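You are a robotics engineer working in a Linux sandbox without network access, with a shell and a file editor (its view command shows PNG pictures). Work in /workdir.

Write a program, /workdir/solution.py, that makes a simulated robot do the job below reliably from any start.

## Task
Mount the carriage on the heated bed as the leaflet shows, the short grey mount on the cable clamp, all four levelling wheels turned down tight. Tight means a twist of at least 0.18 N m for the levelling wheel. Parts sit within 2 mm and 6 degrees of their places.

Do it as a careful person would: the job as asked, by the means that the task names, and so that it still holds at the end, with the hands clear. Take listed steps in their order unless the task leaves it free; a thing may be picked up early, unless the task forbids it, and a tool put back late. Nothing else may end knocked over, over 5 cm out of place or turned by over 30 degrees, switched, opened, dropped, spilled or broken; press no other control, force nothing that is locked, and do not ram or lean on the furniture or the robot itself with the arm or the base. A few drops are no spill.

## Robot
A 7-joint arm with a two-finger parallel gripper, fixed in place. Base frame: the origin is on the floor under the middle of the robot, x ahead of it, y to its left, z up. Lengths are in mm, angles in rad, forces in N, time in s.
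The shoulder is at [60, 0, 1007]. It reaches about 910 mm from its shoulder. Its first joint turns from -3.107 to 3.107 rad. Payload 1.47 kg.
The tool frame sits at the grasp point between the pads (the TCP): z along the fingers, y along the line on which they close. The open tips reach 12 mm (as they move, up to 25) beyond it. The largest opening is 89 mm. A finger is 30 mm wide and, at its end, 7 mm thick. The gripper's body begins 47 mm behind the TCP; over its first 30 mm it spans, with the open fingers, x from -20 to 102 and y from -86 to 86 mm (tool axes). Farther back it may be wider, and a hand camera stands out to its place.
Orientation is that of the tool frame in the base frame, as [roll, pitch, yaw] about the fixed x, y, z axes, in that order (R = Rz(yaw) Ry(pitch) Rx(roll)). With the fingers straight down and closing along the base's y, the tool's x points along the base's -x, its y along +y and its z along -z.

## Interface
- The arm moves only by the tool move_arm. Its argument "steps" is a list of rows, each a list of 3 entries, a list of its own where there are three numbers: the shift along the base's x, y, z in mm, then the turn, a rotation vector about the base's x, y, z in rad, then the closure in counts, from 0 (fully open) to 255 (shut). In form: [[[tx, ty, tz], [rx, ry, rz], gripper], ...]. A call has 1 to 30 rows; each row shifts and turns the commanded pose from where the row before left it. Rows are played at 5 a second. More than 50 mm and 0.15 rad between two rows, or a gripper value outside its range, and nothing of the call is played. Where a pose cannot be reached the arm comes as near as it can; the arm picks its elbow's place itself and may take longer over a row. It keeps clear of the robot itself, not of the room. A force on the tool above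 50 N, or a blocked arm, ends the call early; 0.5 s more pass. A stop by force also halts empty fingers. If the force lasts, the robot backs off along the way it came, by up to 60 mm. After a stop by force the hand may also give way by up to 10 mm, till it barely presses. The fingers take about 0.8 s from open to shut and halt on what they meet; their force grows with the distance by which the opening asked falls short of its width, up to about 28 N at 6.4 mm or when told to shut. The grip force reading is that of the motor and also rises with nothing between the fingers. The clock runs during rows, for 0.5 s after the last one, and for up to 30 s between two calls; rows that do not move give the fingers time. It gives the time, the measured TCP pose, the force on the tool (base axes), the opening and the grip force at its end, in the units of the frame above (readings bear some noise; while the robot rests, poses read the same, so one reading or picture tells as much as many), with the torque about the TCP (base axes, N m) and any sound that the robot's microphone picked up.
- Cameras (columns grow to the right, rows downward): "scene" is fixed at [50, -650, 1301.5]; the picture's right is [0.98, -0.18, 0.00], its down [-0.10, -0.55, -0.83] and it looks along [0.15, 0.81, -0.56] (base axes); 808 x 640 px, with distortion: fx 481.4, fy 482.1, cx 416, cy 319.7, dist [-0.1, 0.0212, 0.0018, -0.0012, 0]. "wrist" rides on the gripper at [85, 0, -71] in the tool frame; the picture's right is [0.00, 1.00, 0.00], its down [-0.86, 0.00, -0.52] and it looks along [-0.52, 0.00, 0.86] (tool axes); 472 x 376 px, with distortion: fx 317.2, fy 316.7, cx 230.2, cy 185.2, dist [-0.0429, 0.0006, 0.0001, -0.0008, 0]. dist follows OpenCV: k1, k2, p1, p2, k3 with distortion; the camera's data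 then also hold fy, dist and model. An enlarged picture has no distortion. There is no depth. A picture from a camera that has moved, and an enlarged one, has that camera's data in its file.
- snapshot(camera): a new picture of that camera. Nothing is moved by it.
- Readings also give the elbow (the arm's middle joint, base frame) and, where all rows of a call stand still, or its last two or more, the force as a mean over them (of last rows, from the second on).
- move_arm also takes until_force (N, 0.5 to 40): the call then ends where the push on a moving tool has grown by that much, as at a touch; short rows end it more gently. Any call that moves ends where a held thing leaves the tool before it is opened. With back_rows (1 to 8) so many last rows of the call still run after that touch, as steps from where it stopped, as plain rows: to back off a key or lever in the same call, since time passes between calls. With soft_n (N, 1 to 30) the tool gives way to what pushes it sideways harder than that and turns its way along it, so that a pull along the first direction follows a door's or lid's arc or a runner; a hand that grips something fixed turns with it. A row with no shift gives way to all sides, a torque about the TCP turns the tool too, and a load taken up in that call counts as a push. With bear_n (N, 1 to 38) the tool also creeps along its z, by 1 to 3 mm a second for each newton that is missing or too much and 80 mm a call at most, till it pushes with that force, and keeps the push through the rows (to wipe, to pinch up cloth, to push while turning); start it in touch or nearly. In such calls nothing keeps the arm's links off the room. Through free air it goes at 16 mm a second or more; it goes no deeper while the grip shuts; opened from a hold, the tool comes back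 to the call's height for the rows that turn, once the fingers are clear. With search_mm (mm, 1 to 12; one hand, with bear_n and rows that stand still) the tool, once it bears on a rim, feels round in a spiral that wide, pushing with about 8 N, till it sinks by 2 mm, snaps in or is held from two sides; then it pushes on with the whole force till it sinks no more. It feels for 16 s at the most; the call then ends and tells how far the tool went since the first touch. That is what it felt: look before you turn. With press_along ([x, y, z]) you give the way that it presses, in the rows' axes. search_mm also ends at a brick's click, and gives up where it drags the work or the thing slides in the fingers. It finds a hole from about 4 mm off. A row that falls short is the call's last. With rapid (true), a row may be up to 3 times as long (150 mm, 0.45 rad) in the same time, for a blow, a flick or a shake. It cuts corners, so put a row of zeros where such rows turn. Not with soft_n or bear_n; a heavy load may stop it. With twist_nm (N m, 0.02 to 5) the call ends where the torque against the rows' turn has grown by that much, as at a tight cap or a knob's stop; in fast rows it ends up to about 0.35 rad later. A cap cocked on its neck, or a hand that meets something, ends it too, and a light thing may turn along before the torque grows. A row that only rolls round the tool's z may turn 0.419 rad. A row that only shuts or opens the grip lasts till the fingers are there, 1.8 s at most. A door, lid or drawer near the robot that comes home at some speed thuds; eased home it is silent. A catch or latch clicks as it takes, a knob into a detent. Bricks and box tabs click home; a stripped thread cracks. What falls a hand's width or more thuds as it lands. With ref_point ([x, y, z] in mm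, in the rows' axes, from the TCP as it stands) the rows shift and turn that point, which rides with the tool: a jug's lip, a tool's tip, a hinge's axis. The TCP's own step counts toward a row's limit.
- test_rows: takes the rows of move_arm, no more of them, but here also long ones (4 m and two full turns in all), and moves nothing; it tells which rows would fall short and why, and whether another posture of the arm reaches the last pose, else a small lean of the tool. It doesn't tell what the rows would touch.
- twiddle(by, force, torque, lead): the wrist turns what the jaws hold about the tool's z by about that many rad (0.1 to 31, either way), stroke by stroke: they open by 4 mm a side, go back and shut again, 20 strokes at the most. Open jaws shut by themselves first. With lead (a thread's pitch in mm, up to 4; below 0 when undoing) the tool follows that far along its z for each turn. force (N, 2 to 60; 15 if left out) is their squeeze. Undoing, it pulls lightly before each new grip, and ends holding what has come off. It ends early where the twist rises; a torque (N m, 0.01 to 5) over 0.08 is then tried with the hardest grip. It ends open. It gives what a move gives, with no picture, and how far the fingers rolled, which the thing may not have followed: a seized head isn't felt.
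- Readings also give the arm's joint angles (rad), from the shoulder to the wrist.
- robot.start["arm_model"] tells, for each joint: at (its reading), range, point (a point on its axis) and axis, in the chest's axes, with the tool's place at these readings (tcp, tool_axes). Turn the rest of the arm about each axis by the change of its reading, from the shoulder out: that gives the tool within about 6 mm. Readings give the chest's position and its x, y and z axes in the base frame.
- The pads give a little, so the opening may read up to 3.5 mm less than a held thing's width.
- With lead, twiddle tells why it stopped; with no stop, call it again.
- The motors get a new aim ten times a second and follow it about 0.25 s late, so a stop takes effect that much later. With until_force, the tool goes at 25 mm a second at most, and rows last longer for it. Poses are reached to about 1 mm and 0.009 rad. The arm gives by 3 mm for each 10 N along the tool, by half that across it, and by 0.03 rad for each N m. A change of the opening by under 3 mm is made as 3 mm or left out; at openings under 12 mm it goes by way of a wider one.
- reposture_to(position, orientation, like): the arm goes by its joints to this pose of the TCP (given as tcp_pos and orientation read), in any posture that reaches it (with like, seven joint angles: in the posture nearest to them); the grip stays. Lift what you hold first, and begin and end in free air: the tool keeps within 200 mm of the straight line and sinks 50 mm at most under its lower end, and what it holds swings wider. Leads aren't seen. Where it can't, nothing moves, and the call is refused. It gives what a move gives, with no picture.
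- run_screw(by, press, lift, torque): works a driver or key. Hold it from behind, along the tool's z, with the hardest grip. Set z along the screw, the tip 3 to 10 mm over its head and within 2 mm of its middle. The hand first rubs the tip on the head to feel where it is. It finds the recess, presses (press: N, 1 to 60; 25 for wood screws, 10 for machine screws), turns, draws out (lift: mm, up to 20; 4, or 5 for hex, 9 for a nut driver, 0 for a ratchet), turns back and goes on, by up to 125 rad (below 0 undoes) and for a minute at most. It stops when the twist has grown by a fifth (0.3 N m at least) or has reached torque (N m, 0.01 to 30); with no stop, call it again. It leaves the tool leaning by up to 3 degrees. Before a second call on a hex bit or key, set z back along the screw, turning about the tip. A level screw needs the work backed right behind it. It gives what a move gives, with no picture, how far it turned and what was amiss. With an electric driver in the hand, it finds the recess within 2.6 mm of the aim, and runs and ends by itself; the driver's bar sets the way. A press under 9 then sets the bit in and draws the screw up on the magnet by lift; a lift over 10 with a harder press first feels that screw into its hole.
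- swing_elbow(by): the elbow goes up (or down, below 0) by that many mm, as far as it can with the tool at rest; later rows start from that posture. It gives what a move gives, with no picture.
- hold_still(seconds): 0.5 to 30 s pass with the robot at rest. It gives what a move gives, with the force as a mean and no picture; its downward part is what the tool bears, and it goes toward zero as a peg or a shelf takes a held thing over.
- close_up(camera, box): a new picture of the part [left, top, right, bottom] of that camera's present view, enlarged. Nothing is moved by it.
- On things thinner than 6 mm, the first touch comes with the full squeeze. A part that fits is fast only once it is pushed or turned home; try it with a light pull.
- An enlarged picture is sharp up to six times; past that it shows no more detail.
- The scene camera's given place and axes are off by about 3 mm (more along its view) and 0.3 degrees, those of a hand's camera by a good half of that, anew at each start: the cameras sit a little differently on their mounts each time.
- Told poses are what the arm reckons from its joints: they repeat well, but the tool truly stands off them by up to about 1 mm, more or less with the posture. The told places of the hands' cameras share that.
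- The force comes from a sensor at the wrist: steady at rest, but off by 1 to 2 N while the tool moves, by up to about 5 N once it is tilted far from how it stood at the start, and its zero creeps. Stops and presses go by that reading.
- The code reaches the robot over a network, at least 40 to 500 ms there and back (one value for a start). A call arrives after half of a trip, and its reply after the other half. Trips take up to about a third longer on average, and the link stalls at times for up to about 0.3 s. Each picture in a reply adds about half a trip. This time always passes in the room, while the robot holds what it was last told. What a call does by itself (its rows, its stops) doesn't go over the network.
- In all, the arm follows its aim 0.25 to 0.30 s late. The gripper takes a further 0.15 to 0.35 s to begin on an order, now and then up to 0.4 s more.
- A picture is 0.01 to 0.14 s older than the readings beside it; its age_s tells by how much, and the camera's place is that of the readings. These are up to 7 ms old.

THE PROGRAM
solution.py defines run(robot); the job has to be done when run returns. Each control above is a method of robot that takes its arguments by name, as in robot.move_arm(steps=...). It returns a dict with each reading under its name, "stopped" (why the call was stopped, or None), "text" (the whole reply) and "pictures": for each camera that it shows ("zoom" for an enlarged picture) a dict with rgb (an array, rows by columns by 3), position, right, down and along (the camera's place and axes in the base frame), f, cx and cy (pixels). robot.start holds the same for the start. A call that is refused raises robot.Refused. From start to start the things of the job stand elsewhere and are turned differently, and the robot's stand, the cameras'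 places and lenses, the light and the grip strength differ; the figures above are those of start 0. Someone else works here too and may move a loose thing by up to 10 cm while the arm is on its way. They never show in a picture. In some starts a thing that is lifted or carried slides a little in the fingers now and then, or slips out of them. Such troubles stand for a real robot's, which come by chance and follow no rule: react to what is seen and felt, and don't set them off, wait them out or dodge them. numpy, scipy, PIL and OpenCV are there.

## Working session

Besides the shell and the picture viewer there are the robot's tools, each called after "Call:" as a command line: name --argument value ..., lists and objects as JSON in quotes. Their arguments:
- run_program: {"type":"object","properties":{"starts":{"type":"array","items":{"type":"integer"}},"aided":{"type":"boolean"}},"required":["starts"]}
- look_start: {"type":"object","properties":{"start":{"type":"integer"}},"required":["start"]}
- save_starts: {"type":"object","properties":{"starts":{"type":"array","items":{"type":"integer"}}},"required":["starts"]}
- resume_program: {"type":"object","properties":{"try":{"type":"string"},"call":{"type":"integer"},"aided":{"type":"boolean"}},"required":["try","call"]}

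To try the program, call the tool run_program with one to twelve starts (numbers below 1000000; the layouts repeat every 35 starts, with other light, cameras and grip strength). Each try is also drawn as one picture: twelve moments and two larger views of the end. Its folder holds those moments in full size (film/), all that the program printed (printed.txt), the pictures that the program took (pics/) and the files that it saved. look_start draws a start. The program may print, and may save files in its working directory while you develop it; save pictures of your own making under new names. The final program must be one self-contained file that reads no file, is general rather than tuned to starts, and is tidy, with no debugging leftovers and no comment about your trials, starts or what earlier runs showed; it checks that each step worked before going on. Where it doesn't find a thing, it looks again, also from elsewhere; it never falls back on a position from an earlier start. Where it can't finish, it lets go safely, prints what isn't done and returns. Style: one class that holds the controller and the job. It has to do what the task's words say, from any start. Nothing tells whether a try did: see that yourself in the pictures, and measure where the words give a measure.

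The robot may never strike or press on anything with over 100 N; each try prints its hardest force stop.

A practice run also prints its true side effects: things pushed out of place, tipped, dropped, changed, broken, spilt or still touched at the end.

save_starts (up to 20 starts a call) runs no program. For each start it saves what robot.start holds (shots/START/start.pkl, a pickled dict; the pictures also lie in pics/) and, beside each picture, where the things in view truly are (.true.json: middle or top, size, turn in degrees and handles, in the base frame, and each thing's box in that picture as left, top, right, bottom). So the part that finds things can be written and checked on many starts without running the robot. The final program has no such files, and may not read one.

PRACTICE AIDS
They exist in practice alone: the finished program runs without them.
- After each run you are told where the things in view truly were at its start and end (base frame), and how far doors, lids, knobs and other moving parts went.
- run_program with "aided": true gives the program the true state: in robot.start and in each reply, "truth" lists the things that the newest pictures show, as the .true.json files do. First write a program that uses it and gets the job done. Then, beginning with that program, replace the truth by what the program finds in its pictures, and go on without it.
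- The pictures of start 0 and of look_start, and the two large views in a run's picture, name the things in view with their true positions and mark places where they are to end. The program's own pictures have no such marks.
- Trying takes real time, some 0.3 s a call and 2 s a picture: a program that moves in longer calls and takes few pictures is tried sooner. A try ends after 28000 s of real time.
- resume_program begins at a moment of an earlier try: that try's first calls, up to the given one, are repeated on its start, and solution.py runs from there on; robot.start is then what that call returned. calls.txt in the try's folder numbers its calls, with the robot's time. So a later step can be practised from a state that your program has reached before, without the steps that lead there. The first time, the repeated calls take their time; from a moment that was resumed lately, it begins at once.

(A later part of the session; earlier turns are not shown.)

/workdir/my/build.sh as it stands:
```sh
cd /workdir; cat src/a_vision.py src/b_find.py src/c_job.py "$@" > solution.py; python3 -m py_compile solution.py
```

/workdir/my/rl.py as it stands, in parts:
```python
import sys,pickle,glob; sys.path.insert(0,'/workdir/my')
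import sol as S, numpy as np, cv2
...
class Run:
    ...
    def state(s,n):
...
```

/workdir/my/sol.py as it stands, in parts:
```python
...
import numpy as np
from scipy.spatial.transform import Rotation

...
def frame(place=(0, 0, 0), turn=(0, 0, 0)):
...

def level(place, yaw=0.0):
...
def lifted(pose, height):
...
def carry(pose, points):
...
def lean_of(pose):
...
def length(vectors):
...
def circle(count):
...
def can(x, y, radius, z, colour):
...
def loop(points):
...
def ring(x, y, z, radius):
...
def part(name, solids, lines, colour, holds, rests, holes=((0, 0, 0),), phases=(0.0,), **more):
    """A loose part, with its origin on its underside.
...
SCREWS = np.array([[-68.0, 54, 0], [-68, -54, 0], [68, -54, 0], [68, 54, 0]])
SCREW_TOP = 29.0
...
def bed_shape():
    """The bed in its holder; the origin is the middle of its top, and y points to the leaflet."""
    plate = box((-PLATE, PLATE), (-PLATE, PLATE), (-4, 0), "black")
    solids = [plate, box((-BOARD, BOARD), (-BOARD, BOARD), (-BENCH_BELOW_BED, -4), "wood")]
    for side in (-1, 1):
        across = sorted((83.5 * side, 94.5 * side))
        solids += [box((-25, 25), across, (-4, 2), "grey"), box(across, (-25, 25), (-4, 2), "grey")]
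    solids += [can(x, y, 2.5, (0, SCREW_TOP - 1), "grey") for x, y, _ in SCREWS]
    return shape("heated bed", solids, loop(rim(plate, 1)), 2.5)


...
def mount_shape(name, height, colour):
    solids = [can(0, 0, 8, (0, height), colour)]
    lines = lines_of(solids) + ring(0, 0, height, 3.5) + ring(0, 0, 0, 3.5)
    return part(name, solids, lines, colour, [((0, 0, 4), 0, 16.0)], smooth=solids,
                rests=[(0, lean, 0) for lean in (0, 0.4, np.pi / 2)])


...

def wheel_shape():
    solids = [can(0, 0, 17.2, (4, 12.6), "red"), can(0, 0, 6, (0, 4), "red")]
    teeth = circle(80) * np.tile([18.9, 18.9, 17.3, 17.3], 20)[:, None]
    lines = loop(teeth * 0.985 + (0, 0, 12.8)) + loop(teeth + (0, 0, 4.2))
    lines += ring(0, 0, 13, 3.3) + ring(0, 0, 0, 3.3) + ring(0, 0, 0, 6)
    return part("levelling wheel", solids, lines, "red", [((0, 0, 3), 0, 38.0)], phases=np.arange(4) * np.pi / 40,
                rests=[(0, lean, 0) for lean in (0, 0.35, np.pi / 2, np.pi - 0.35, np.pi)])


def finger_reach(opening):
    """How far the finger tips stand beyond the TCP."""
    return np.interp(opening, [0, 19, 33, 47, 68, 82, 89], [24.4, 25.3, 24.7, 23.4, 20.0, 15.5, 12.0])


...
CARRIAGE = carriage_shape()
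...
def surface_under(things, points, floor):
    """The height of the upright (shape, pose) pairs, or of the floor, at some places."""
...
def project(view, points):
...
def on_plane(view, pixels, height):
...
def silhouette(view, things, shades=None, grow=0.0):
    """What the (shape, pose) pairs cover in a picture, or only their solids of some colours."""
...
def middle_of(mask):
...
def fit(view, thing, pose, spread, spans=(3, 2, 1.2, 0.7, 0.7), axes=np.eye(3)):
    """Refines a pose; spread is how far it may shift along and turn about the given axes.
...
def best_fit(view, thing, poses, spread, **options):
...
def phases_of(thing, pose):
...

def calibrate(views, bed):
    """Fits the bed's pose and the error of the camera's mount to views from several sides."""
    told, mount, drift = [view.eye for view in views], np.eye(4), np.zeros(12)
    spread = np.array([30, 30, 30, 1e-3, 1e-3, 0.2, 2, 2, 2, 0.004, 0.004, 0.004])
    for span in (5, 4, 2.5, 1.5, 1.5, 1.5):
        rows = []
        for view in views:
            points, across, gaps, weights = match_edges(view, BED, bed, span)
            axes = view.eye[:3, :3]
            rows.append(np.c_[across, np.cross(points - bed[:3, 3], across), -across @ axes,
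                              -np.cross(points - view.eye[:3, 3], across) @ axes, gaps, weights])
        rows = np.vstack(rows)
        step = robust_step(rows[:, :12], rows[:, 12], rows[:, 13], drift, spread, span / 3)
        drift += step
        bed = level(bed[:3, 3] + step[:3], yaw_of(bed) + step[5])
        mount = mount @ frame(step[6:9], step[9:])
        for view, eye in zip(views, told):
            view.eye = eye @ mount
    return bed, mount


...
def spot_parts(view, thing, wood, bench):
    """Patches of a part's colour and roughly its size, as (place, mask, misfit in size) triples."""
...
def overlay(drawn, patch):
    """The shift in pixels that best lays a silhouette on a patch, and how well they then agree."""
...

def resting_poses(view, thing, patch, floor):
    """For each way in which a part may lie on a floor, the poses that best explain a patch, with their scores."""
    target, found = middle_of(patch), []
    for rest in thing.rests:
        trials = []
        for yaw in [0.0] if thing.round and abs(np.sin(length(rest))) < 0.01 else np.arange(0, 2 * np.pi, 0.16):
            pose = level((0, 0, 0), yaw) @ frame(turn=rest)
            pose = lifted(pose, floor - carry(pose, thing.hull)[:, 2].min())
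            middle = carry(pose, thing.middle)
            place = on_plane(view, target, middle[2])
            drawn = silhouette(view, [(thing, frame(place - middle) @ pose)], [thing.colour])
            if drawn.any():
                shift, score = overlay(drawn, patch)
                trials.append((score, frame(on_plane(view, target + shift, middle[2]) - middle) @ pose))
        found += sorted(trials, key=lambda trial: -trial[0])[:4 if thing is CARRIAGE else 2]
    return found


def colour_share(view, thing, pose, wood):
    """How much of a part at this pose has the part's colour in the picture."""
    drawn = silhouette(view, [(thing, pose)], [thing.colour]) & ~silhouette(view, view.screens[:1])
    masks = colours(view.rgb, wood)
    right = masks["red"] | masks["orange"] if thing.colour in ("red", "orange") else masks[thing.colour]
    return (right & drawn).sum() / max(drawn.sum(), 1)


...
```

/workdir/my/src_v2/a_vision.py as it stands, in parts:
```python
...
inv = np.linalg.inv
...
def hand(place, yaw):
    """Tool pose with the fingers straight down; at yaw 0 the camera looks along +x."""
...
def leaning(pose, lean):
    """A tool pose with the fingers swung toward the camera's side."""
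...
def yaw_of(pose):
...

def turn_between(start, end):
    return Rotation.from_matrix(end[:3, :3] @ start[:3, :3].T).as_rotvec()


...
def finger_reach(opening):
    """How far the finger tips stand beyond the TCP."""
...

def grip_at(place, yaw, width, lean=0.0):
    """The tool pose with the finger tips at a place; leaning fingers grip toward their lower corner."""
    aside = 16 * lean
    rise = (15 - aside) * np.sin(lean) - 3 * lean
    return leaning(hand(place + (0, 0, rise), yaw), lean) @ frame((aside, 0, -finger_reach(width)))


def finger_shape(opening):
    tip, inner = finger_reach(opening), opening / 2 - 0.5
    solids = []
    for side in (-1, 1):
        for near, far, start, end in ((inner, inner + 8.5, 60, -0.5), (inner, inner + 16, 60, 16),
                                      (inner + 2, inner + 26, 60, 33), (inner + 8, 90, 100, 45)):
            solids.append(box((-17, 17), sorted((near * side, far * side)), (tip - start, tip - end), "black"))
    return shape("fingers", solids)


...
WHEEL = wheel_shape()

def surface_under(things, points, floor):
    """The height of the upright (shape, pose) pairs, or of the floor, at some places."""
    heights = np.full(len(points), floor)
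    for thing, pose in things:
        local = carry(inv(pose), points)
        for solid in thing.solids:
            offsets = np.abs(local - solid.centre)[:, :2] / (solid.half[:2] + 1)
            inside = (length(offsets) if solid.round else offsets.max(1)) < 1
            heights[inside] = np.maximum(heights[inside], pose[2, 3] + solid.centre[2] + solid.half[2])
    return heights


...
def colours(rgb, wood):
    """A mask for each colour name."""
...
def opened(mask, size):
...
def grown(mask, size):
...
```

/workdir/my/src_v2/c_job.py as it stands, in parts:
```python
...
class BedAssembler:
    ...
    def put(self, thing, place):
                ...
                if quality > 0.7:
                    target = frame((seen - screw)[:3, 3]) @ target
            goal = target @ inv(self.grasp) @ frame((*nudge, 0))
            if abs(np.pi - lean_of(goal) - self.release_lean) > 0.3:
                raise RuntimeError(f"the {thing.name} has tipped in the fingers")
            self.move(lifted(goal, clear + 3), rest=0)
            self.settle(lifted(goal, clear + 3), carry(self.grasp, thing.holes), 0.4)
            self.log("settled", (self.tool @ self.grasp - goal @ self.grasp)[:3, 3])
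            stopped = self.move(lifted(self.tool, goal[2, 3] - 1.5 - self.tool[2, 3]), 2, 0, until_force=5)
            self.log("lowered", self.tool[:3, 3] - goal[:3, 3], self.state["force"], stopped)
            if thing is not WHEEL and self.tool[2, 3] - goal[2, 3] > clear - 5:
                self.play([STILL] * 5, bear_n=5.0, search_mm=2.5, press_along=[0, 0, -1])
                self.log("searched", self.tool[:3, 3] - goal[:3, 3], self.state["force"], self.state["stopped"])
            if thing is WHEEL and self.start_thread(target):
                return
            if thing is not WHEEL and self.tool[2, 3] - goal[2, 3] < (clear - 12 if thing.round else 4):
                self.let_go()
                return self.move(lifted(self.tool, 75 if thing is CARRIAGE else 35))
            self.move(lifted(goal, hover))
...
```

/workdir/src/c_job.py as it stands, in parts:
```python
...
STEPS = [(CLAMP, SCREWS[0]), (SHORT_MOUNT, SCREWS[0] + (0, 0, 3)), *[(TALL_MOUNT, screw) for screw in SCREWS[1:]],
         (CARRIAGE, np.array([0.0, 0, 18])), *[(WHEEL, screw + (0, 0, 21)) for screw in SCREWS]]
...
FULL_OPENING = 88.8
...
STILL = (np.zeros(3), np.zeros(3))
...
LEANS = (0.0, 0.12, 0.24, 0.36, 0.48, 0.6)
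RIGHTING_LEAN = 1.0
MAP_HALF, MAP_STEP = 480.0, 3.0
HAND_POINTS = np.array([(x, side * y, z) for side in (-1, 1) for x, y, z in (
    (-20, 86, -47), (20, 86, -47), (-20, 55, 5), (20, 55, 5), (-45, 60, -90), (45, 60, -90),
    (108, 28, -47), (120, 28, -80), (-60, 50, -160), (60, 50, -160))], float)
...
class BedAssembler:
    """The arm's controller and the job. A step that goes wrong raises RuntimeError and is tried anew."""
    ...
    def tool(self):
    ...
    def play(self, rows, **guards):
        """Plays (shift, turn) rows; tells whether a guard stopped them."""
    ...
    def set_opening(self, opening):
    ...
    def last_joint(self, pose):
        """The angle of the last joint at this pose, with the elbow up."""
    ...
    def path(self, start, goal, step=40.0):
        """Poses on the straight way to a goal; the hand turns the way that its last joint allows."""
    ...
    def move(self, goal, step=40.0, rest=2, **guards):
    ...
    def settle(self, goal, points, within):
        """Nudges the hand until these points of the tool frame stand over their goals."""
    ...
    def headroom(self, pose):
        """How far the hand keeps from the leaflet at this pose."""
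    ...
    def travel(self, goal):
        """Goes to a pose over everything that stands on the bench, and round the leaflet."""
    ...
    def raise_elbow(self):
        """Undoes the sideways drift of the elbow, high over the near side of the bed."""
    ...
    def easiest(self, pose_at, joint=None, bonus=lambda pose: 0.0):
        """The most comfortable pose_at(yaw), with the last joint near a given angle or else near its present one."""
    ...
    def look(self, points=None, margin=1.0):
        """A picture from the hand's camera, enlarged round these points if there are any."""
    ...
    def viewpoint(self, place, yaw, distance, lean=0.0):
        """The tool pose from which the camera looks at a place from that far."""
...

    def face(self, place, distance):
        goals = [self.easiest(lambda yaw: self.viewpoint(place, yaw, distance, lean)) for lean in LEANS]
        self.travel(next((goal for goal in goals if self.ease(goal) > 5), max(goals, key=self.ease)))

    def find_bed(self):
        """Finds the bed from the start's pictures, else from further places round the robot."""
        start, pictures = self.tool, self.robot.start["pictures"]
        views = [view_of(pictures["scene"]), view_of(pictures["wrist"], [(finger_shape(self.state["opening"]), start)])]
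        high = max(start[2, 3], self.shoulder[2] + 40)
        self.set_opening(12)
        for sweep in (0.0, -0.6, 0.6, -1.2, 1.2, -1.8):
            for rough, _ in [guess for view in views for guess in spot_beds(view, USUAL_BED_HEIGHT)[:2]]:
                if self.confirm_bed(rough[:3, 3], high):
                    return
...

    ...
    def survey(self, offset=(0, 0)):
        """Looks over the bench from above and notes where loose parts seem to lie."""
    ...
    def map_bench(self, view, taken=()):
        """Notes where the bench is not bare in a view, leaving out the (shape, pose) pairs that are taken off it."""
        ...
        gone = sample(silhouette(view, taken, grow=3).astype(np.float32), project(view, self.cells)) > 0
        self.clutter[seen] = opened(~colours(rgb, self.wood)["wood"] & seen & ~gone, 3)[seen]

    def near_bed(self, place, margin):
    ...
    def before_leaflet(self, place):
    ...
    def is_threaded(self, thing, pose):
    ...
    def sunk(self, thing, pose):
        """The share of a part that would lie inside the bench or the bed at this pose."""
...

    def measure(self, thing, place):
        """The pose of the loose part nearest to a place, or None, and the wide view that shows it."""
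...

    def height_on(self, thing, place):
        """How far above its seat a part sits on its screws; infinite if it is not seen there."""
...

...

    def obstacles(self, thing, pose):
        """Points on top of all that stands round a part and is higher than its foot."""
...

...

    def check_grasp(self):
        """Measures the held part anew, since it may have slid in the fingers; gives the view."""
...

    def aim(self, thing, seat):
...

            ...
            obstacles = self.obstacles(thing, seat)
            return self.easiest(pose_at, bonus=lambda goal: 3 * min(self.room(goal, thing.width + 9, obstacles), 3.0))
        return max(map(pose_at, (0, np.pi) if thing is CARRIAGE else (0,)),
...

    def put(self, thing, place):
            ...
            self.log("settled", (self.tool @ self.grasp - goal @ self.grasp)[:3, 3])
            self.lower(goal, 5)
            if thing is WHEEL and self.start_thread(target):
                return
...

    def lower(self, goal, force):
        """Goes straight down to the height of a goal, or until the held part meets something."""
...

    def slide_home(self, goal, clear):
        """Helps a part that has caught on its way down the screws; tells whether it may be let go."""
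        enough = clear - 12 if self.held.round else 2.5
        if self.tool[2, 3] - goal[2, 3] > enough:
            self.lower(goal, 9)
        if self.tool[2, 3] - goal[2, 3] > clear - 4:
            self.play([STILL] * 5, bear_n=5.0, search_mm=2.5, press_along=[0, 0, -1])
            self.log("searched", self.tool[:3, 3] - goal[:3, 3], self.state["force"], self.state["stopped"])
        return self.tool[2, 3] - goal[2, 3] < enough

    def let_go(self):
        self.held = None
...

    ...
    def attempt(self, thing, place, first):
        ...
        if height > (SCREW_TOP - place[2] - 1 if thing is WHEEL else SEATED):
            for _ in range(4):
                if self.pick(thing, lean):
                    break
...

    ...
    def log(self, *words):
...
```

```bash
cd /workdir; cat > my/ed.py <<'EOF'
class Ed:
    def __init__(s,p): s.p='/workdir/src/'+p; s.s=open(s.p).read()
    def rep(s,a,b):
        assert s.s.count(a)==1,(s.s.count(a),a)
        s.s=s.s.replace(a,b)
    def between(s,a,b,new):
        assert s.s.count(a)==1,(s.s.count(a),a)
        i=s.s.index(a); j=s.s.index(b,i+len(a)); s.s=s.s[:i]+new+s.s[j:]
    def save(s): open(s.p,'w').write(s.s)
EOF
python3 - <<'EOF'
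import sys; sys.path.insert(0,'/workdir/my')
from ed import Ed
e=Ed('a_vision.py')
e.rep('''    solids += [can(x, y, 2.5, (0, SCREW_TOP - 1), "grey") for x, y, _ in SCREWS]
''','''    solids += [can(x, y, 2.5, (0, SCREW_TOP - 1), "grey") for x, y, _ in SCREWS] + [can(-34, 54, 2.5, (0, 7), "grey")]
''')
e.between('def wheel_shape():','def finger_reach','''def wheel_shape():
    solids = [can(0, 0, 17.2, (3.4, 12.6), "red"), can(0, 0, 7, (0, 3.4), "red")]
    teeth = circle(80) * np.tile([18.9, 18.9, 17.3, 17.3], 20)[:, None]
    lines = loop(teeth * 0.985 + (0, 0, 12.8)) + loop(teeth * 0.99 + (0, 0, 3.6))
    lines += ring(0, 0, 0.2, 7) + ring(0, 0, 3.4, 7)
    lines += 3 * (ring(0, 0, 13, 3.3) + ring(0, 0, 0, 3.0))  # the bore counts thrice: it tells which side is up
    return part("levelling wheel", solids, lines, "red", [((0, 0, 3), 0, 38.0)], phases=np.arange(4) * np.pi / 40,
                rests=[(0, lean, 0) for lean in (0, np.pi / 2, np.pi)])


''')
e.rep('''rests=[(0, lean, 0) for lean in (0, 0.4, np.pi / 2)])''','''rests=[(0, lean, 0) for lean in (0, np.pi / 2)])''')
e.rep('''def calibrate(views, bed):''','''def sift(view, thing, poses):
    """Fits many rough poses freely, dropping the poorer ones as the fits get finer; gives the last few."""
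    spread = (8, 8, 8, 0.25, 0.25, 0.25)
    for spans, keep in (((6, 4, 3, 2, 1.5), 8), ((3, 2, 1.2, 0.8), 4), ((2, 1.2, 0.7, 0.7), 4)):
        found = sorted((fit(view, thing, pose, spread, spans) for pose in poses), key=lambda entry: -entry[1])[:keep]
        poses = [phase for pose, _ in found for phase in phases_of(thing, pose)]
    return found


def calibrate(views, bed):''')
e.save()
e=Ed('b_find.py')
e.between('def resting_poses(','def colour_share','''def laid_on(view, thing, patch, pose, floor):
    """Stands a part, turned as in a pose, on a floor where it best covers a patch; gives the score and the pose."""
    pose = lifted(pose, floor - carry(pose, thing.hull)[:, 2].min())
    middle, target = carry(pose, thing.middle), middle_of(patch)
    drawn = silhouette(view, [(thing, frame(on_plane(view, target, middle[2]) - middle) @ pose)], [thing.colour])
    shift, score = overlay(drawn, patch) if drawn.any() else (0.0, 0.0)
    return score, frame(on_plane(view, target + shift, middle[2]) - middle) @ pose


def resting_poses(view, thing, patch, floor):
    """For each way in which a part may lie flat on a floor, the (score, pose) pairs that best explain a patch."""
    found = []
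    for rest in thing.rests:
        yaws = [0.0] if thing.round and abs(np.sin(length(rest))) < 0.01 else np.arange(40) * np.pi / 20
        trials = [laid_on(view, thing, patch, level((0, 0, 0), yaw) @ frame(turn=rest), floor) for yaw in yaws]
        scores = np.array([score for score, _ in trials])
        peaks = np.flatnonzero(scores == maximum_filter1d(scores, 5, mode="wrap"))
        found += [trials[peak] for peak in peaks[np.argsort(-scores[peaks])][:4]]
    return found


def propped_poses(view, thing, patch, poses, floors):
    """The tilted kin of some poses that best explain a patch."""
    trials = [max((laid_on(view, thing, patch, frame(turn=lean * way) @ pose, floor) for floor in floors),
                  key=lambda trial: trial[0])
              for pose in poses for lean in (0.22, 0.5, 0.8) for way in circle(10)]
    return [pose for _, pose in sorted(trials, key=lambda trial: -trial[0])[:32]]


''')
e.save()
e=Ed('a_vision.py'); e.rep('from scipy.spatial','from scipy.ndimage import maximum_filter1d\nfrom scipy.spatial'); e.save()
e=Ed('c_job.py')
e.between('    def measure(self, thing, place):','    def height_on','''    def floors_under(self, view, thing, patch):
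        """The heights at which the part that shows as a patch may be lying."""
        rises = np.arange(60)
        ray = np.array([on_plane(view, middle_of(patch), self.bench + thing.middle[2] + rise) for rise in rises])
        heights = surface_under(self.assembly, ray, self.bench)
        floors = {self.bench, *heights[np.abs(heights - self.bench - rises) < 4]}
        if self.near_bed(ray[10], 50 if thing is CARRIAGE else 0):
            floors |= {self.bed[2, 3] + rise for rise in ((0, 18, SCREW_TOP) if thing is CARRIAGE else (0,))}
        return floors

    def measure(self, wide, thing, patch):
        """The pose of the loose part that shows as a patch in a wide view, or None if it is no such part."""
        floors = self.floors_under(wide, thing, patch)
        trials = [trial for floor in floors for trial in resting_poses(wide, thing, patch, floor)]
        trials.sort(key=lambda trial: -trial[0])
        if trials[0][0] < 0.4:
            return None
        close = self.look(carry(trials[0][1], thing.hull), 1.6)
        poses = [pose for score, pose in trials if score > trials[0][0] - 0.25]

        def merit(entry):
            pose, quality = entry
            return quality + 0.04 * (lean_of(pose) < 0.01) - self.sunk(thing, pose)

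        pose, quality = max((best_fit(close, thing, phases_of(thing, pose), (5, 5, 0.4, 1e-3, 1e-3, 0.2),
                                      spans=(4, 3, 2, 1.2, 0.7, 0.7)) for pose in poses), key=merit)
        flat = quality
        if merit((pose, quality)) < 0.76 or len(floors) > 1:
            propped = max(sift(close, thing, poses[:4] + propped_poses(wide, thing, patch, poses[:5], floors)), key=merit)
            if merit(propped) > max(merit((pose, quality)) + 0.06, 0.62):
                pose, quality = propped
        share = colour_share(close, thing, pose, self.wood)
        self.log("measure", thing.name, pose[:3, 3], "lean", lean_of(pose), "q", quality, "flat", flat, "share", share, "score", trials[0][0])
        good = merit((pose, quality)) > 0.62 and share > 0.55
        return pose if good and not self.is_threaded(thing, pose) else None

    def inspect(self, thing, place):
        """Looks for a loose part at or near a place; gives its pose, or None, and the wide view."""
        distance = 270 if thing is CARRIAGE else 210
        self.set_opening(FULL_OPENING if thing is CARRIAGE else 12)
        self.face(place, distance)
        wide = self.look()
        for spot, patch in self.spots_near(wide, thing, place)[:3]:
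            view = wide
            for turn in (0.0, 2.0) if self.near_bed(spot, 30) and thing.colour != "grey" else (0.0,):
                if turn or length(spot - place) > 30 or len(wide.screens) != len(view.screens):
                    pass
        return None, wide

''' if False else '''    def floors_under(self, view, thing, patch):
        """The heights at which the part that shows as a patch may be lying."""
        rises = np.arange(60)
        ray = np.array([on_plane(view, middle_of(patch), self.bench + thing.middle[2] + rise) for rise in rises])
        heights = surface_under(self.assembly, ray, self.bench)
        floors = {self.bench, *heights[np.abs(heights - self.bench - rises) < 4]}
        if self.near_bed(ray[10], 50 if thing is CARRIAGE else 0):
            floors |= {self.bed[2, 3] + rise for rise in ((0, 18, SCREW_TOP) if thing is CARRIAGE else (0,))}
        return floors

    def measure(self, wide, thing, patch):
        """The pose of the loose part that shows as a patch in a wide view, or None if it is no such part."""
        floors = self.floors_under(wide, thing, patch)
        trials = [trial for floor in floors for trial in resting_poses(wide, thing, patch, floor)]
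        trials.sort(key=lambda trial: -trial[0])
        if trials[0][0] < 0.4:
            return None
        close = self.look(carry(trials[0][1], thing.hull), 1.6)
        poses = [pose for score, pose in trials if score > trials[0][0] - 0.25]

        def merit(entry):
            pose, quality = entry
            return quality + 0.04 * (lean_of(pose) < 0.01) - self.sunk(thing, pose)

        best = max((best_fit(close, thing, phases_of(thing, pose), (5, 5, 0.4, 1e-3, 1e-3, 0.2),
                             spans=(4, 3, 2, 1.2, 0.7, 0.7)) for pose in poses), key=merit)
        flat = merit(best)
        if merit(best) < 0.76 or len(floors) > 1:
            poses = poses[:4] + propped_poses(wide, thing, patch, poses[:5], floors)
            propped = max(sift(close, thing, poses), key=merit)
            best = propped if merit(propped) > merit(best) + 0.06 else best
        pose = best[0]
        share = colour_share(close, thing, pose, self.wood)
        self.log("measure", thing.name, pose[:3, 3], "lean", lean_of(pose), "q", merit(best), "flat", flat, "share", share, "score", trials[0][0])
        return pose if merit(best) > 0.62 and share > 0.55 and not self.is_threaded(thing, pose) else None

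    def locate(self, thing):
        pass

''')
e.save()
EOF
sh my/build.sh && cp solution.py my/sol.py
cat > my/t11.py <<'EOF'
from rl import *
import time, re, os
from multiprocessing import Pool
T={'cable':S.CLAMP,'short':S.SHORT_MOUNT,'tall':S.TALL_MOUNT,'carriage':S.CARRIAGE,'levelling':S.WHEEL}
def cases(name):
    out=[]; placed=0; txt=open(glob.glob(f'/workdir/runs/{name}*')[0]+'/printed.txt').read().split('\n'); bed=None; last=None
    for i,l in enumerate(txt):
        m=re.match(r'\s*\S+ #(\d+) measure (\w+).*?\[(.*?)\] lean (\S+) q (\S+)',l)
        if m: out.append((name,int(m[1]),m[2],np.array(m[3].split(),float),float(m[4]),float(m[5]),placed))
        m=re.match(r'\s*\S+ #(\d+) height ',l)
        if m and not txt[i+1].startswith('Trying') and ('lowered' in ''.join(txt[i-5:i]) or 'TIGHT' in ''.join(txt[i-5:i])) and 'Trying' not in ''.join(txt[i-3:i]): placed+=1
    return out
def one(c):
    name,n,kind,xyz,lean,q,placed=c; r=Run(name); thing=T[kind]
    job=S.BedAssembler.__new__(S.BedAssembler); job.bed=r.job['bed']; job.wood=r.job['wood']; job.placed=[(t,S.frame(p)) for t,p in S.STEPS[:placed]]
    w=n
    while r.calls[w-1][0]!='snapshot': w-=1
    wide=r.view(w,job.assembly); close=r.view(n,job.assembly)
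    if placed<7 and len(r.job['placed'])>=7: pass
    job.look=lambda *a:close; logs=[]; job.log=lambda *a:logs.append(a)
    spots=S.spot_parts(wide,thing,job.wood,job.bench)
    if not spots: return f'{name} {n} {kind} no spot'
    tgt=S.project(wide,xyz); spot=min(spots,key=lambda s:S.length(S.middle_of(s[1])-tgt))
    t=time.process_time(); p=job.measure(wide,thing,spot[1]); t=time.process_time()-t
    a=logs[-1] if logs else None
    return f'{name[2:]} {n} {kind[:5]} was {xyz.round()} {lean} q{q} -> '+(f'{a[2].round()} {a[4]:.2f} q{a[6]:.2f} flat{a[8]:.2f} sh{a[10]:.2f} sc{a[12]:.2f}' if a else '-')+f' {"OK" if p is not None else "no"} {t:.0f}s'
if __name__=='__main__':
    cs=[]
    for a in sys.argv[1:]:
        name,_,ns=a.partition(':'); cc=cases(name)
        cs+=[c for c in cc if not ns or c[1] in map(int,ns.split(','))]
    with Pool(os.cpu_count()) as p:
        for l in p.imap(one,cs): print(l,flush=True)
EOF
nproc; OMP_NUM_THREADS=1 python3 my/t11.py 016_start0:59,145,202 016_start2:141,253,271,274,349,392,479,588,708,720,791,317 016_start3:355,389,406,419,117 016_start4:200,217,269,616,766,769,783,797,336
```

```text
2
6_start0 59 cable was [570. 307. 767.] 3.14 q0.59 -> [573. 303. 754.] 0.00 q0.79 flat0.79 sh0.95 sc0.52 OK 6s
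6_start0 145 cable was [574. 303. 754.] 0.0 q0.8 -> [574. 303. 754.] 0.00 q0.84 flat0.84 sh0.91 sc0.90 OK 5s
6_start0 202 cable was [715. 171. 753.] 3.14 q0.68 -> [717. 166. 739.] 0.02 q0.79 flat0.68 sh0.87 sc0.85 OK 3s
6_start2 141 tall was [448. 210. 748.] 1.57 q0.91 -> [430. 208. 749.] 1.57 q0.92 flat0.43 sh0.95 sc0.50 OK 2s
6_start2 253 tall was [288. 268. 748.] 1.57 q0.35 -> [295. 267. 753.] 1.84 q0.50 flat0.36 sh0.89 sc0.64 no 1s
6_start2 271 tall was [124. 338. 748.] 1.57 q0.47 -> [138. 344. 739.] 0.00 q0.42 flat0.42 sh0.82 sc0.60 no 3s
6_start2 274 tall was [418. 156. 748.] 1.57 q0.94 -> [425. 139. 748.] 1.57 q0.94 flat0.94 sh0.96 sc0.87 OK 0s
6_start2 317 carri was [695. 159. 739.] 0.0 q0.75 -> [695. 159. 739.] 0.00 q0.78 flat0.78 sh0.73 sc0.49 OK 0s
6_start2 349 carri was [516. 307. 767.] 0.13 q0.78 -> [516. 307. 768.] 0.13 q0.79 flat0.44 sh0.83 sc0.59 OK 7s
6_start2 392 level was [469. 426. 742.] 0.32 q0.91 -> [469. 426. 742.] 0.32 q0.89 flat0.59 sh1.00 sc0.63 OK 4s
6_start2 479 level was [469. 456. 740.] 0.0 q0.86 -> [469. 456. 740.] 0.00 q0.90 flat0.90 sh1.00 sc0.67 OK 1s
6_start2 588 level was [491. 220. 754.] 0.0 q0.36 -> [496. 221. 756.] 0.76 q0.74 flat0.41 sh1.00 sc0.79 OK 6s
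6_start2 708 level was [455. 181. 739.] 0.0 q0.71 -> [457. 181. 752.] 3.14 q0.86 flat0.86 sh1.00 sc0.79 OK 1s
6_start2 720 level was [459. 179. 739.] 0.0 q0.72 -> [458. 180. 752.] 3.14 q0.83 flat0.83 sh1.00 sc0.83 OK 2s
6_start2 791 level was [580. 268. 754.] 0.0 q0.88 -> [580. 268. 754.] 0.00 q0.92 flat0.92 sh1.00 sc0.68 OK 7s
6_start3 117 short was [350. 194. 748.] 1.57 q0.63 -> [365. 192. 753.] 1.63 q0.74 flat0.64 sh0.91 sc0.47 OK 1s
6_start3 355 carri was [668. 101. 740.] 0.0 q0.37 -> [671. 104. 756.] 0.27 q0.79 flat0.23 sh0.82 sc0.79 OK 4s
6_start3 389 carri was [681. 100. 740.] 0.0 q0.45 -> [670. 104. 756.] 0.26 q0.71 flat0.36 sh0.71 sc0.56 OK 5s
6_start3 406 carri was [681. 100. 740.] 0.0 q0.45 -> [670. 104. 757.] 0.25 q0.71 flat0.38 sh0.72 sc0.62 OK 5s
6_start3 419 carri was [674. 100. 745.] 0.14 q0.37 -> [670. 104. 755.] 0.25 q0.73 flat0.29 sh0.79 sc0.77 OK 5s
6_start4 200 tall was [389. 433. 759.] 1.57 q0.71 -> [387. 437. 759.] 1.57 q0.51 flat0.51 sh0.75 sc0.68 no 5s
6_start4 217 tall was [389. 434. 764.] 1.86 q0.95 -> [389. 434. 765.] 1.86 q0.96 flat0.61 sh0.97 sc0.85 OK 4s
6_start4 269 tall was [341. 672. 749.] 1.57 q0.28 -> [333. 678. 748.] 1.57 q0.48 flat0.48 sh0.97 sc0.57 no 2s
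6_start4 336 carri was [593. 227. 740.] 0.0 q0.78 -> [593. 227. 740.] 0.00 q0.82 flat0.82 sh0.73 sc0.54 OK 0s
6_start4 616 level was [360. 395. 755.] 0.0 q0.84 -> [360. 396. 757.] 0.01 q0.90 flat0.84 sh1.00 sc0.59 OK 5s
6_start4 766 level was [388. 322. 776.] 0.0 q0.49 -> [392. 342. 765.] 1.08 q0.66 flat0.57 sh0.82 sc0.67 OK 5s
6_start4 769 level was [390. 324. 780.] 0.33 q0.5 -> [388. 328. 786.] 0.76 q0.81 flat0.45 sh1.00 sc0.64 OK 8s
6_start4 783 level was [390. 326. 781.] 0.44 q0.56 -> [388. 328. 787.] 0.75 q0.83 flat0.45 sh1.00 sc0.60 OK 9s
6_start4 797 level was [388. 324. 776.] 0.0 q0.41 -> [387. 328. 786.] 0.74 q0.80 flat0.38 sh1.00 sc0.75 OK 9s
```

```bash
cd /workdir; grep -h "again \[" runs/01[45]*/printed.txt | sed 's/.*lean//' | awk '$4<4 || $1>0' | sort -k4 -n | tr '\n' ';'; grep -h "again \[" runs/01[45]*/printed.txt | wc -l
```

```text
 1.0 16.0 room -6.06; 1.0 16.0 room -6.01; 1.0 16.0 room -4.22; 1.0 16.0 room -4.2; 0.6 16.0 room -4.11; 1.0 16.0 room -4.09; 1.0 16.0 room -4.09; 1.0 38.0 room -4.07; 0.6 82.0 room -4.05; 0.0 18.0 room -4.02; 0.36 38.0 room -3.93; 1.0 16.0 room -3.43; 0.12 82.0 room -2.7; 0.0 16.0 room -2.3; 0.0 82.0 room -0.95; 0.0 18.0 room 2.11; 0.0 82.0 room 2.11; 0.0 82.0 room 2.31; 0.0 16.0 room 2.57; 0.0 16.0 room 3.6; 0.24 16.0 room 4.82; 0.36 82.0 room 4.87; 0.48 82.0 room 5.04; 0.48 82.0 room 5.5; 0.24 38.0 room 5.73; 0.24 16.0 room 8.15; 0.12 16.0 room 8.51; 0.48 38.0 room 12.67; 0.24 38.0 room 15.05; 0.36 16.0 room 15.26; 0.12 16.0 room 17.41; 0.6 16.0 room 18.39; 0.24 16.0 room 18.46; 0.24 16.0 room 18.46; 0.24 16.0 room 20.0; 0.36 38.0 room 20.0;126
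```

```bash
cd /workdir; python3 - <<'EOF'
import sys; sys.path.insert(0,'/workdir/my')
from ed import Ed
e=Ed('c_job.py')
e.between('    def measure(self, wide, thing, patch):','    def height_on','''    def measure(self, wide, thing, patch):
        """The pose of the loose part that shows as a patch in a wide view, or None if it is no such part."""
        floors = self.floors_under(wide, thing, patch)
        trials = [trial for floor in floors for trial in resting_poses(wide, thing, patch, floor)]
        trials.sort(key=lambda trial: -trial[0])
        if trials[0][0] < 0.4:
            return None
        close = self.look(carry(trials[0][1], thing.hull), 1.6)
        poses = [pose for score, pose in trials if score > trials[0][0] - 0.25]

        def merit(entry):
            pose, quality = entry
            return quality + 0.04 * (lean_of(pose) < 0.01) - 0.06 * (not lies_flat(pose)) - self.sunk(thing, pose)

        def laid_flat(pose):
            return best_fit(close, thing, phases_of(thing, pose), FLAT, spans=(4, 3, 2, 1.2, 0.7, 0.7))

        found = [laid_flat(pose) for pose in poses]
        flat = max(map(merit, found))
        if max(map(merit, found)) < 0.76 or len(floors) > 1:
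            found += sift(close, thing, poses[:4] + propped_poses(wide, thing, patch, poses[:5], floors))
            pose, _ = max(found, key=merit)
            if lean_of(pose) < 0.08:
                places = [on_plane(close, project(close, pose[:3, 3]), floor) for floor in floors]
                found += [laid_flat(level(place, yaw_of(pose))) for place in places]
        best = max(found, key=merit)
        pose = best[0]
        share = colour_share(close, thing, pose, self.wood)
        self.log("measure", thing.name, pose[:3, 3], "lean", lean_of(pose), "q", merit(best), "flat", flat, "share", share, "score", trials[0][0])
        if merit(best) < 0.62 or share < 0.55 or self.is_threaded(thing, pose):
            return None
        return flipped(thing, pose) if thing.smooth and lean_of(pose) > np.pi / 2 else pose

    def inspect(self, thing, place):
        """Looks for a loose part at a place, from a second side if the view is hindered; gives its pose or None."""
        self.set_opening(FULL_OPENING if thing is CARRIAGE else 12)
        for turn in (0.0, 2.0):
            self.face(place, 270 if thing is CARRIAGE else 210, turn)
            wide = self.look()
            spots = [spot for spot in spot_parts(wide, thing, self.wood, self.bench) if self.before_leaflet(spot[0])]
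            for spot, patch, _ in sorted(spots, key=lambda spot: length(spot[0] - place) + 60 * spot[2])[:3]:
                pose = self.measure(wide, thing, patch)
                if pose is not None:
                    self.map_bench(wide, [(thing, pose)])
                    return pose
                behind_fingers = (grown(patch, 5) & silhouette(wide, wide.screens[:1])).any()
                if not turn and (self.near_bed(spot, 30) or behind_fingers):
                    place = spot
                    break
            else:
                break
        return None

    def locate(self, thing):
        """Brings the camera over a loose part of this kind and gives its pose."""
        self.set_opening(12)
        self.raise_elbow()
        for offset in ((0, 0), (-70, 40), (80, -40), None):
            for _ in range(8):
                place = next((place for kind, place in self.sighted if kind is thing), None)
                if place is None:
                    break
                self.sighted = [entry for entry in self.sighted if entry[0] is not thing or length(entry[1] - place) > 18]
                pose = self.inspect(thing, place)
                if pose is not None:
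                    middle = carry(pose, thing.middle)
                    self.sighted = [(thing, middle)] + [entry for entry in self.sighted if length(entry[1] - middle) > 18]
                    if length(middle - place) > 40:
                        self.sighted.append((thing, place))
                    return pose
            if offset is not None:
                self.survey(offset)
        raise LookupError(f"no loose {thing.name} was found")

''')
e.between('    def face(self, place, distance):','    def find_bed','''    def face(self, place, distance, turn=0.0):
        """Aims the camera at a place, with the hand turned by about that much from how it stands."""
        joint = self.last_joint(self.tool) - np.copysign(turn, self.last_joint(self.tool))
        goals = [self.easiest(lambda yaw: self.viewpoint(place, yaw, distance, lean), joint) for lean in LEANS]
        self.travel(next((goal for goal in goals if self.ease(goal) > 5), max(goals, key=self.ease)))

''')
e.between('    def obstacles(self, thing, pose):','    def check_grasp','''    def obstacles(self, thing, pose, clutter=13.0):
        """The floor of a part, and points on top of all that stands round it; unknown things count as that high."""
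        distance = length((self.cells - carry(pose, thing.middle))[..., :2])
        near = (distance > 6) & (distance < 110)
        points, floor = self.cells[near], carry(pose, thing.hull)[:, 2].min()
        points[:, 2] = np.maximum(surface_under(self.assembly, points, self.bench), self.bench + clutter * self.clutter[near])
        return floor, points[points[:, 2] > floor + 2.5]

    def choose_grip(self, thing, pose, lean):
        """The best grip on a part, if possible one with the given lean with which it can be mounted."""
        everything, known = self.obstacles(thing, pose), self.obstacles(thing, pose, 0.0)

        def merit(grip):
            ease = self.ease(grip.goal)
            if ease < 0:
                return ease - 200
            gap = min(room(grip.goal, grip.width + 10, everything), 8.0)
            blocked = gap < 2 and room(grip.goal, grip.width + 6.5, known) < 0
            again = sum(abs(grip.goal[:3, 1] @ failed[:3, 1]) > 0.92 and length((grip.goal - failed)[:3, 3]) < 4
                        for failed in self.failed_grips)
            turn = abs(self.last_joint(grip.goal) - self.last_joint(self.tool))
            return min(ease, 10 + 2.5 * gap) + 0.1 * ease - 0.3 * turn - 25 * blocked - 12 * again - grip.cost

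        if lean_of(pose) > 0.55:
            grips = righting_grips(thing, pose)
        else:
            grips = next((grips for grips in (holding_grips(thing, pose, trial) for trial in (lean, *LEANS))
                          if max(self.ease(grip.goal) for grip in grips) > 5), holding_grips(thing, pose, LEANS[-1]))
            if max(map(merit, grips)) < 5:
                grips += [grip for trial in LEANS for grip in holding_grips(thing, pose, trial)[::2]]
        if max(map(merit, grips)) < 5:
            grips += makeshift_grips(sorted(grips, key=merit)[-60:] + plain_grips(thing, pose))
        return max(grips, key=merit)

    def pick(self, thing, lean):
        """Takes a loose part; tells whether it is held as it is to be mounted, with this lean."""
        pose = self.locate(thing)
        grip = self.choose_grip(thing, pose, lean)
        if self.ease(grip.goal) < -4:
            self.sighted.append(self.sighted.pop(0))
            raise RuntimeError(f"the {thing.name} lies where the hand cannot take it")
        spread = FLAT if lies_flat(pose) else PROPPED
        roomy = room(grip.goal, grip.width + 12, self.obstacles(thing, pose)) > 2
        self.set_opening(grip.width + (12 if roomy else 6.5))
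        self.travel(grip.goal @ frame((0, 0, -75 if thing is CARRIAGE else -35)))
        seen, quality = fit(self.look(carry(pose, thing.hull), 1.4), thing, pose, spread)
        self.log("again", seen[:3, 3] - pose[:3, 3], quality, "headroom", self.headroom(grip.goal), "lean", grip.lean, grip.width, "cost", grip.cost, "room", room(grip.goal, grip.width + 6.5, self.obstacles(thing, pose)), room(grip.goal, grip.width + 6.5, self.obstacles(thing, pose, 0.0)))
        if quality < 0.45:
            raise RuntimeError(f"the {thing.name} is no longer where it was")
        shift = frame(carry(seen, thing.middle) - carry(pose, thing.middle))
        goal = (shift if thing.round else seen @ inv(pose)) @ grip.goal
        above = goal @ frame((0, 0, -2 * thing.middle[2] - 3 - 22 * np.sin(lean_of(pose)) * (thing is WHEEL)))
        self.move(above, rest=0)
        self.settle(above, np.array([[0, 0, 25.0]]), 0.7)
        self.failed_grips.append(goal)
        self.move(frame(goal[:3, 3] - above[:3, 3]) @ self.tool, 4, 0, until_force=4)
        short = (goal - self.tool)[:3, 3] @ goal[:3, 2]
        if short > 6.5:
            raise RuntimeError(f"the fingers met something on their way to the {thing.name}")
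        self.set_opening(0)
        self.log("gripped", self.state["opening"], "short", short)
        if not -4.5 < self.state["opening"] - grip.width < 2.5:
            raise RuntimeError(f"the fingers missed the {thing.name}")
        view = self.look(carry(seen, thing.hull), 1.4)
        pose, quality = fit(view, thing, seen, spread)
        if quality < 0.6:
            pose, quality = sift(view, thing, phases_of(thing, seen))[0]
        self.log("in hand", (inv(self.tool) @ pose)[:3, 3], quality)
        if quality < 0.4:
            raise RuntimeError(f"the {thing.name} is not seen in the fingers")
        self.failed_grips.pop()
        self.sighted.pop(0)
        self.held, self.grasp, self.held_width = thing, inv(self.tool) @ pose, self.state["opening"]
        self.release_lean = grip.lean
        self.draw_clear()
        return grip.lean == lean and grip.cost == 0 and short < 3 and lean_of(pose) < 0.01

    def draw_clear(self):
        """Draws a part that was taken from under the carriage's edge out sideways."""
        points = carry(self.tool @ self.grasp, self.held.points)
        roof = [(thing, pose) for thing, pose in self.assembly if thing is CARRIAGE]
        for shift in [reach * way for reach in (0, 6, 12, 20, 30) for way in circle(12)]:
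            if surface_under(roof, points + 0.8 * shift, self.bench).max() < points[:, 2].max() + 2:
                break
        if shift.any():
            self.move(lifted(self.tool, 3), 3, 1)
            self.move(frame(shift) @ self.tool, 3, until_force=6)

''')
e.rep('''            return self.easiest(pose_at, bonus=lambda goal: 3 * min(self.room(goal, thing.width + 9, obstacles), 3.0))''','''            return self.easiest(pose_at, bonus=lambda goal: 3 * min(room(goal, thing.width + 9, obstacles), 3.0))''')
e.between('    def lower(self, goal, force):','    def let_go','''    def slide_home(self, goal, clear):
        """Helps a part that has caught on its way down the screws; tells whether it may be let go."""
        if self.tool[2, 3] - goal[2, 3] > clear - 5:
            self.play([STILL] * 5, bear_n=5.0, search_mm=2.5, press_along=[0, 0, -1])
            self.log("searched", self.tool[:3, 3] - goal[:3, 3], self.state["force"], self.state["stopped"])
        return self.tool[2, 3] - goal[2, 3] < (clear - 12 if self.held.round else 2.5)

''')
e.rep('''            self.lower(goal, 5)
''','''            stopped = self.move(lifted(self.tool, goal[2, 3] - 1.5 - self.tool[2, 3]), 2, 0, until_force=5)
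            self.log("lowered", self.tool[:3, 3] - goal[:3, 3], self.state["force"], stopped)
''')
e.rep('''RIGHTING_LEAN = 1.0
''','''FLAT = (4, 4, 0.3, 1e-3, 1e-3, 0.15)       # how far a fit may shift and turn a part that lies flat
PROPPED = (3, 3, 3, 0.08, 0.08, 0.1)
''')
e.rep('''            for _ in range(4):
                if self.pick(thing, lean):''','''            for _ in range(6):
                if self.pick(thing, lean):''')
e.rep('''        self.clutter[seen] = opened(~colours(rgb, self.wood)["wood"] & seen & ~gone, 3)[seen]''','''        self.clutter[seen | gone] = opened(~colours(rgb, self.wood)["wood"] & seen & ~gone, 3)[seen | gone]''')
e.save()

e=Ed('a_vision.py')
e.rep('''def turn_between(start, end):''','''def lies_flat(pose):
    """Whether a pose is turned from the upright by just a whole number of quarters."""
    return np.abs(pose[2, :3]).max() > 0.99999 or abs(pose[2, 2]) < 0.004


def turn_between(start, end):''')
e.between('def grip_at(place','def finger_shape','')
e.save()
e=Ed('b_find.py')
e.s+='''

# ---------------------------------------------------------------- grips

def grip_at(place, yaw, width, lean=0.0):
    """The tool pose with the finger tips at a place; leaning fingers grip toward their lower corner."""
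    aside = 16 * lean
    rise = (15 - aside) * np.sin(lean) - 3 * lean
    return leaning(hand(place + (0, 0, rise), yaw), lean) @ frame((aside, 0, -finger_reach(width)))


def grip_of(goal, width, lean, cost):
    """A tool pose, the width between the fingers, the lean at which to set the part down, and a cost.

    Only a grip that costs nothing serves for mounting.
    """
    return SimpleNamespace(goal=goal, width=width, lean=lean, cost=cost)


def holding_grips(thing, pose, lean):
    """The grips on a part that stands upright, or nearly so."""
    return [grip_of(pose @ grip_at(place, yaw, width, lean), width, lean, 30.0 * (width != thing.width))
            for place, yaw, width in thing.holds]


def righting_grips(thing, pose):
    """Grips that take a fallen part near a corner of the pads, so that leaning the hand raises its top."""
    top, lean = pose[:3, 2], lean_of(pose)
    if not thing.round:
        across = np.cross(pose[:3, 0], (0, 0, 1))
        top = across * np.copysign(1, across @ top)
    turns = [0.0]
    if lean > 2.9 or thing.smooth and lean > 1.4:
        turns = np.arange(0, 2 * np.pi, 0.2) if thing is WHEEL else [0.0, np.pi]
    width = thing.width if thing.round else np.ptp(thing.hull[:, 0])
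    side = 9.0 if thing is WHEEL and lean > 2.3 else -7.0
    middle = carry(pose, thing.middle)
    height = middle[2] - carry(pose, thing.hull)[:, 2].min()
    grips = []
    for tilt in (0.0, 0.15, 0.3, 0.45):
        depth = min(8.0, (height - 1.2 - (15 - side) * np.sin(tilt)) / np.cos(tilt))
        release = min(RIGHTING_LEAN, lean - tilt)
        left = min(lean, np.pi / 2 if lean > 2.3 else lean) - tilt - release
        cost = 1 + 5 * tilt + 60 * max(0.0, left - (0.15 if thing is WHEEL else 0.42))
        grips += [grip_of(leaning(hand(middle, np.arctan2(-top[1], -top[0]) + turn), -tilt)
                          @ frame((-side, 0, depth - finger_reach(width))), width, release, cost) for turn in turns]
    return grips


def plain_grips(thing, pose):
    """Upright grips across a part, however it lies, which serve to bring it to a better place."""
    points, yaws = carry(pose, thing.points), np.arange(0, 2 * np.pi, 0.1)
    middle = carry(pose, thing.middle)
    tips = np.r_[middle[:2], max(points[:, 2].min() + 2, middle[2] - 8)]
    widths = np.ptp(points[:, :2] @ [-np.sin(yaws), np.cos(yaws)], axis=0)
    steady = (-widths > maximum_filter1d(-widths, 7, mode="wrap") - 0.5) & (widths < 60)
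    return [grip_of(grip_at(tips, yaw, width), width, 0.0, 12.0) for yaw, width in zip(yaws[steady], widths[steady])]


def makeshift_grips(grips):
    """Grips shifted toward the edge or the tip of the fingers, for a part in a narrow place."""
    return [grip_of(grip.goal @ frame((aside, 0, -back)), grip.width, grip.lean, grip.cost + 10 + 0.3 * abs(aside) + back)
            for grip in grips for aside in (0, -9, 9) for back in (0, 4)]


def room(goal, opening, obstacles):
    """How far the fingers keep from the obstacles and, if they reach below it, from the floor."""
    floor, points = obstacles
    fingers, local = finger_shape(opening), carry(inv(goal), points)
    gaps = [(np.abs(local - solid.centre) - solid.half).max(1).min(initial=20.0) for solid in fingers.solids]
    lowest = carry(goal, fingers.hull)[:, 2].min() - floor
    return min(gaps + [lowest if lowest < 0 else 20.0])
'''
e.rep('''def grip_at(place, yaw, width, lean=0.0):''','''RIGHTING_LEAN = 1.0


def grip_at(place, yaw, width, lean=0.0):''')
e.save()
e=Ed('a_vision.py')
e.rep('''def surface_under(things''','''def flipped(thing, pose):
    return pose @ frame(2 * thing.middle, (np.pi, 0, 0))


def surface_under(things''')
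e.save()
EOF
grep -n "lies_flat" src/*.py | head; sed -n '/^def finger_shape/,/^BED =/p' src/a_vision.py
```

```text
src/a_vision.py:61:def lies_flat(pose):
src/c_job.py:371:            return quality + 0.04 * (lean_of(pose) < 0.01) - 0.06 * (not lies_flat(pose)) - self.sunk(thing, pose)
src/c_job.py:489:        spread = FLAT if lies_flat(pose) else PROPPED
def finger_shape(opening):
    tip, inner = finger_reach(opening), opening / 2 - 0.5
    solids = []
    for side in (-1, 1):
        for near, far, start, end in ((inner, inner + 8.5, 60, -0.5), (inner, inner + 16, 60, 16),
                                      (inner + 2, inner + 26, 60, 33), (inner + 8, 90, 100, 45)):
            solids.append(box((-17, 17), sorted((near * side, far * side)), (tip - start, tip - end), "black"))
    return shape("fingers", solids)


BED = bed_shape()
```

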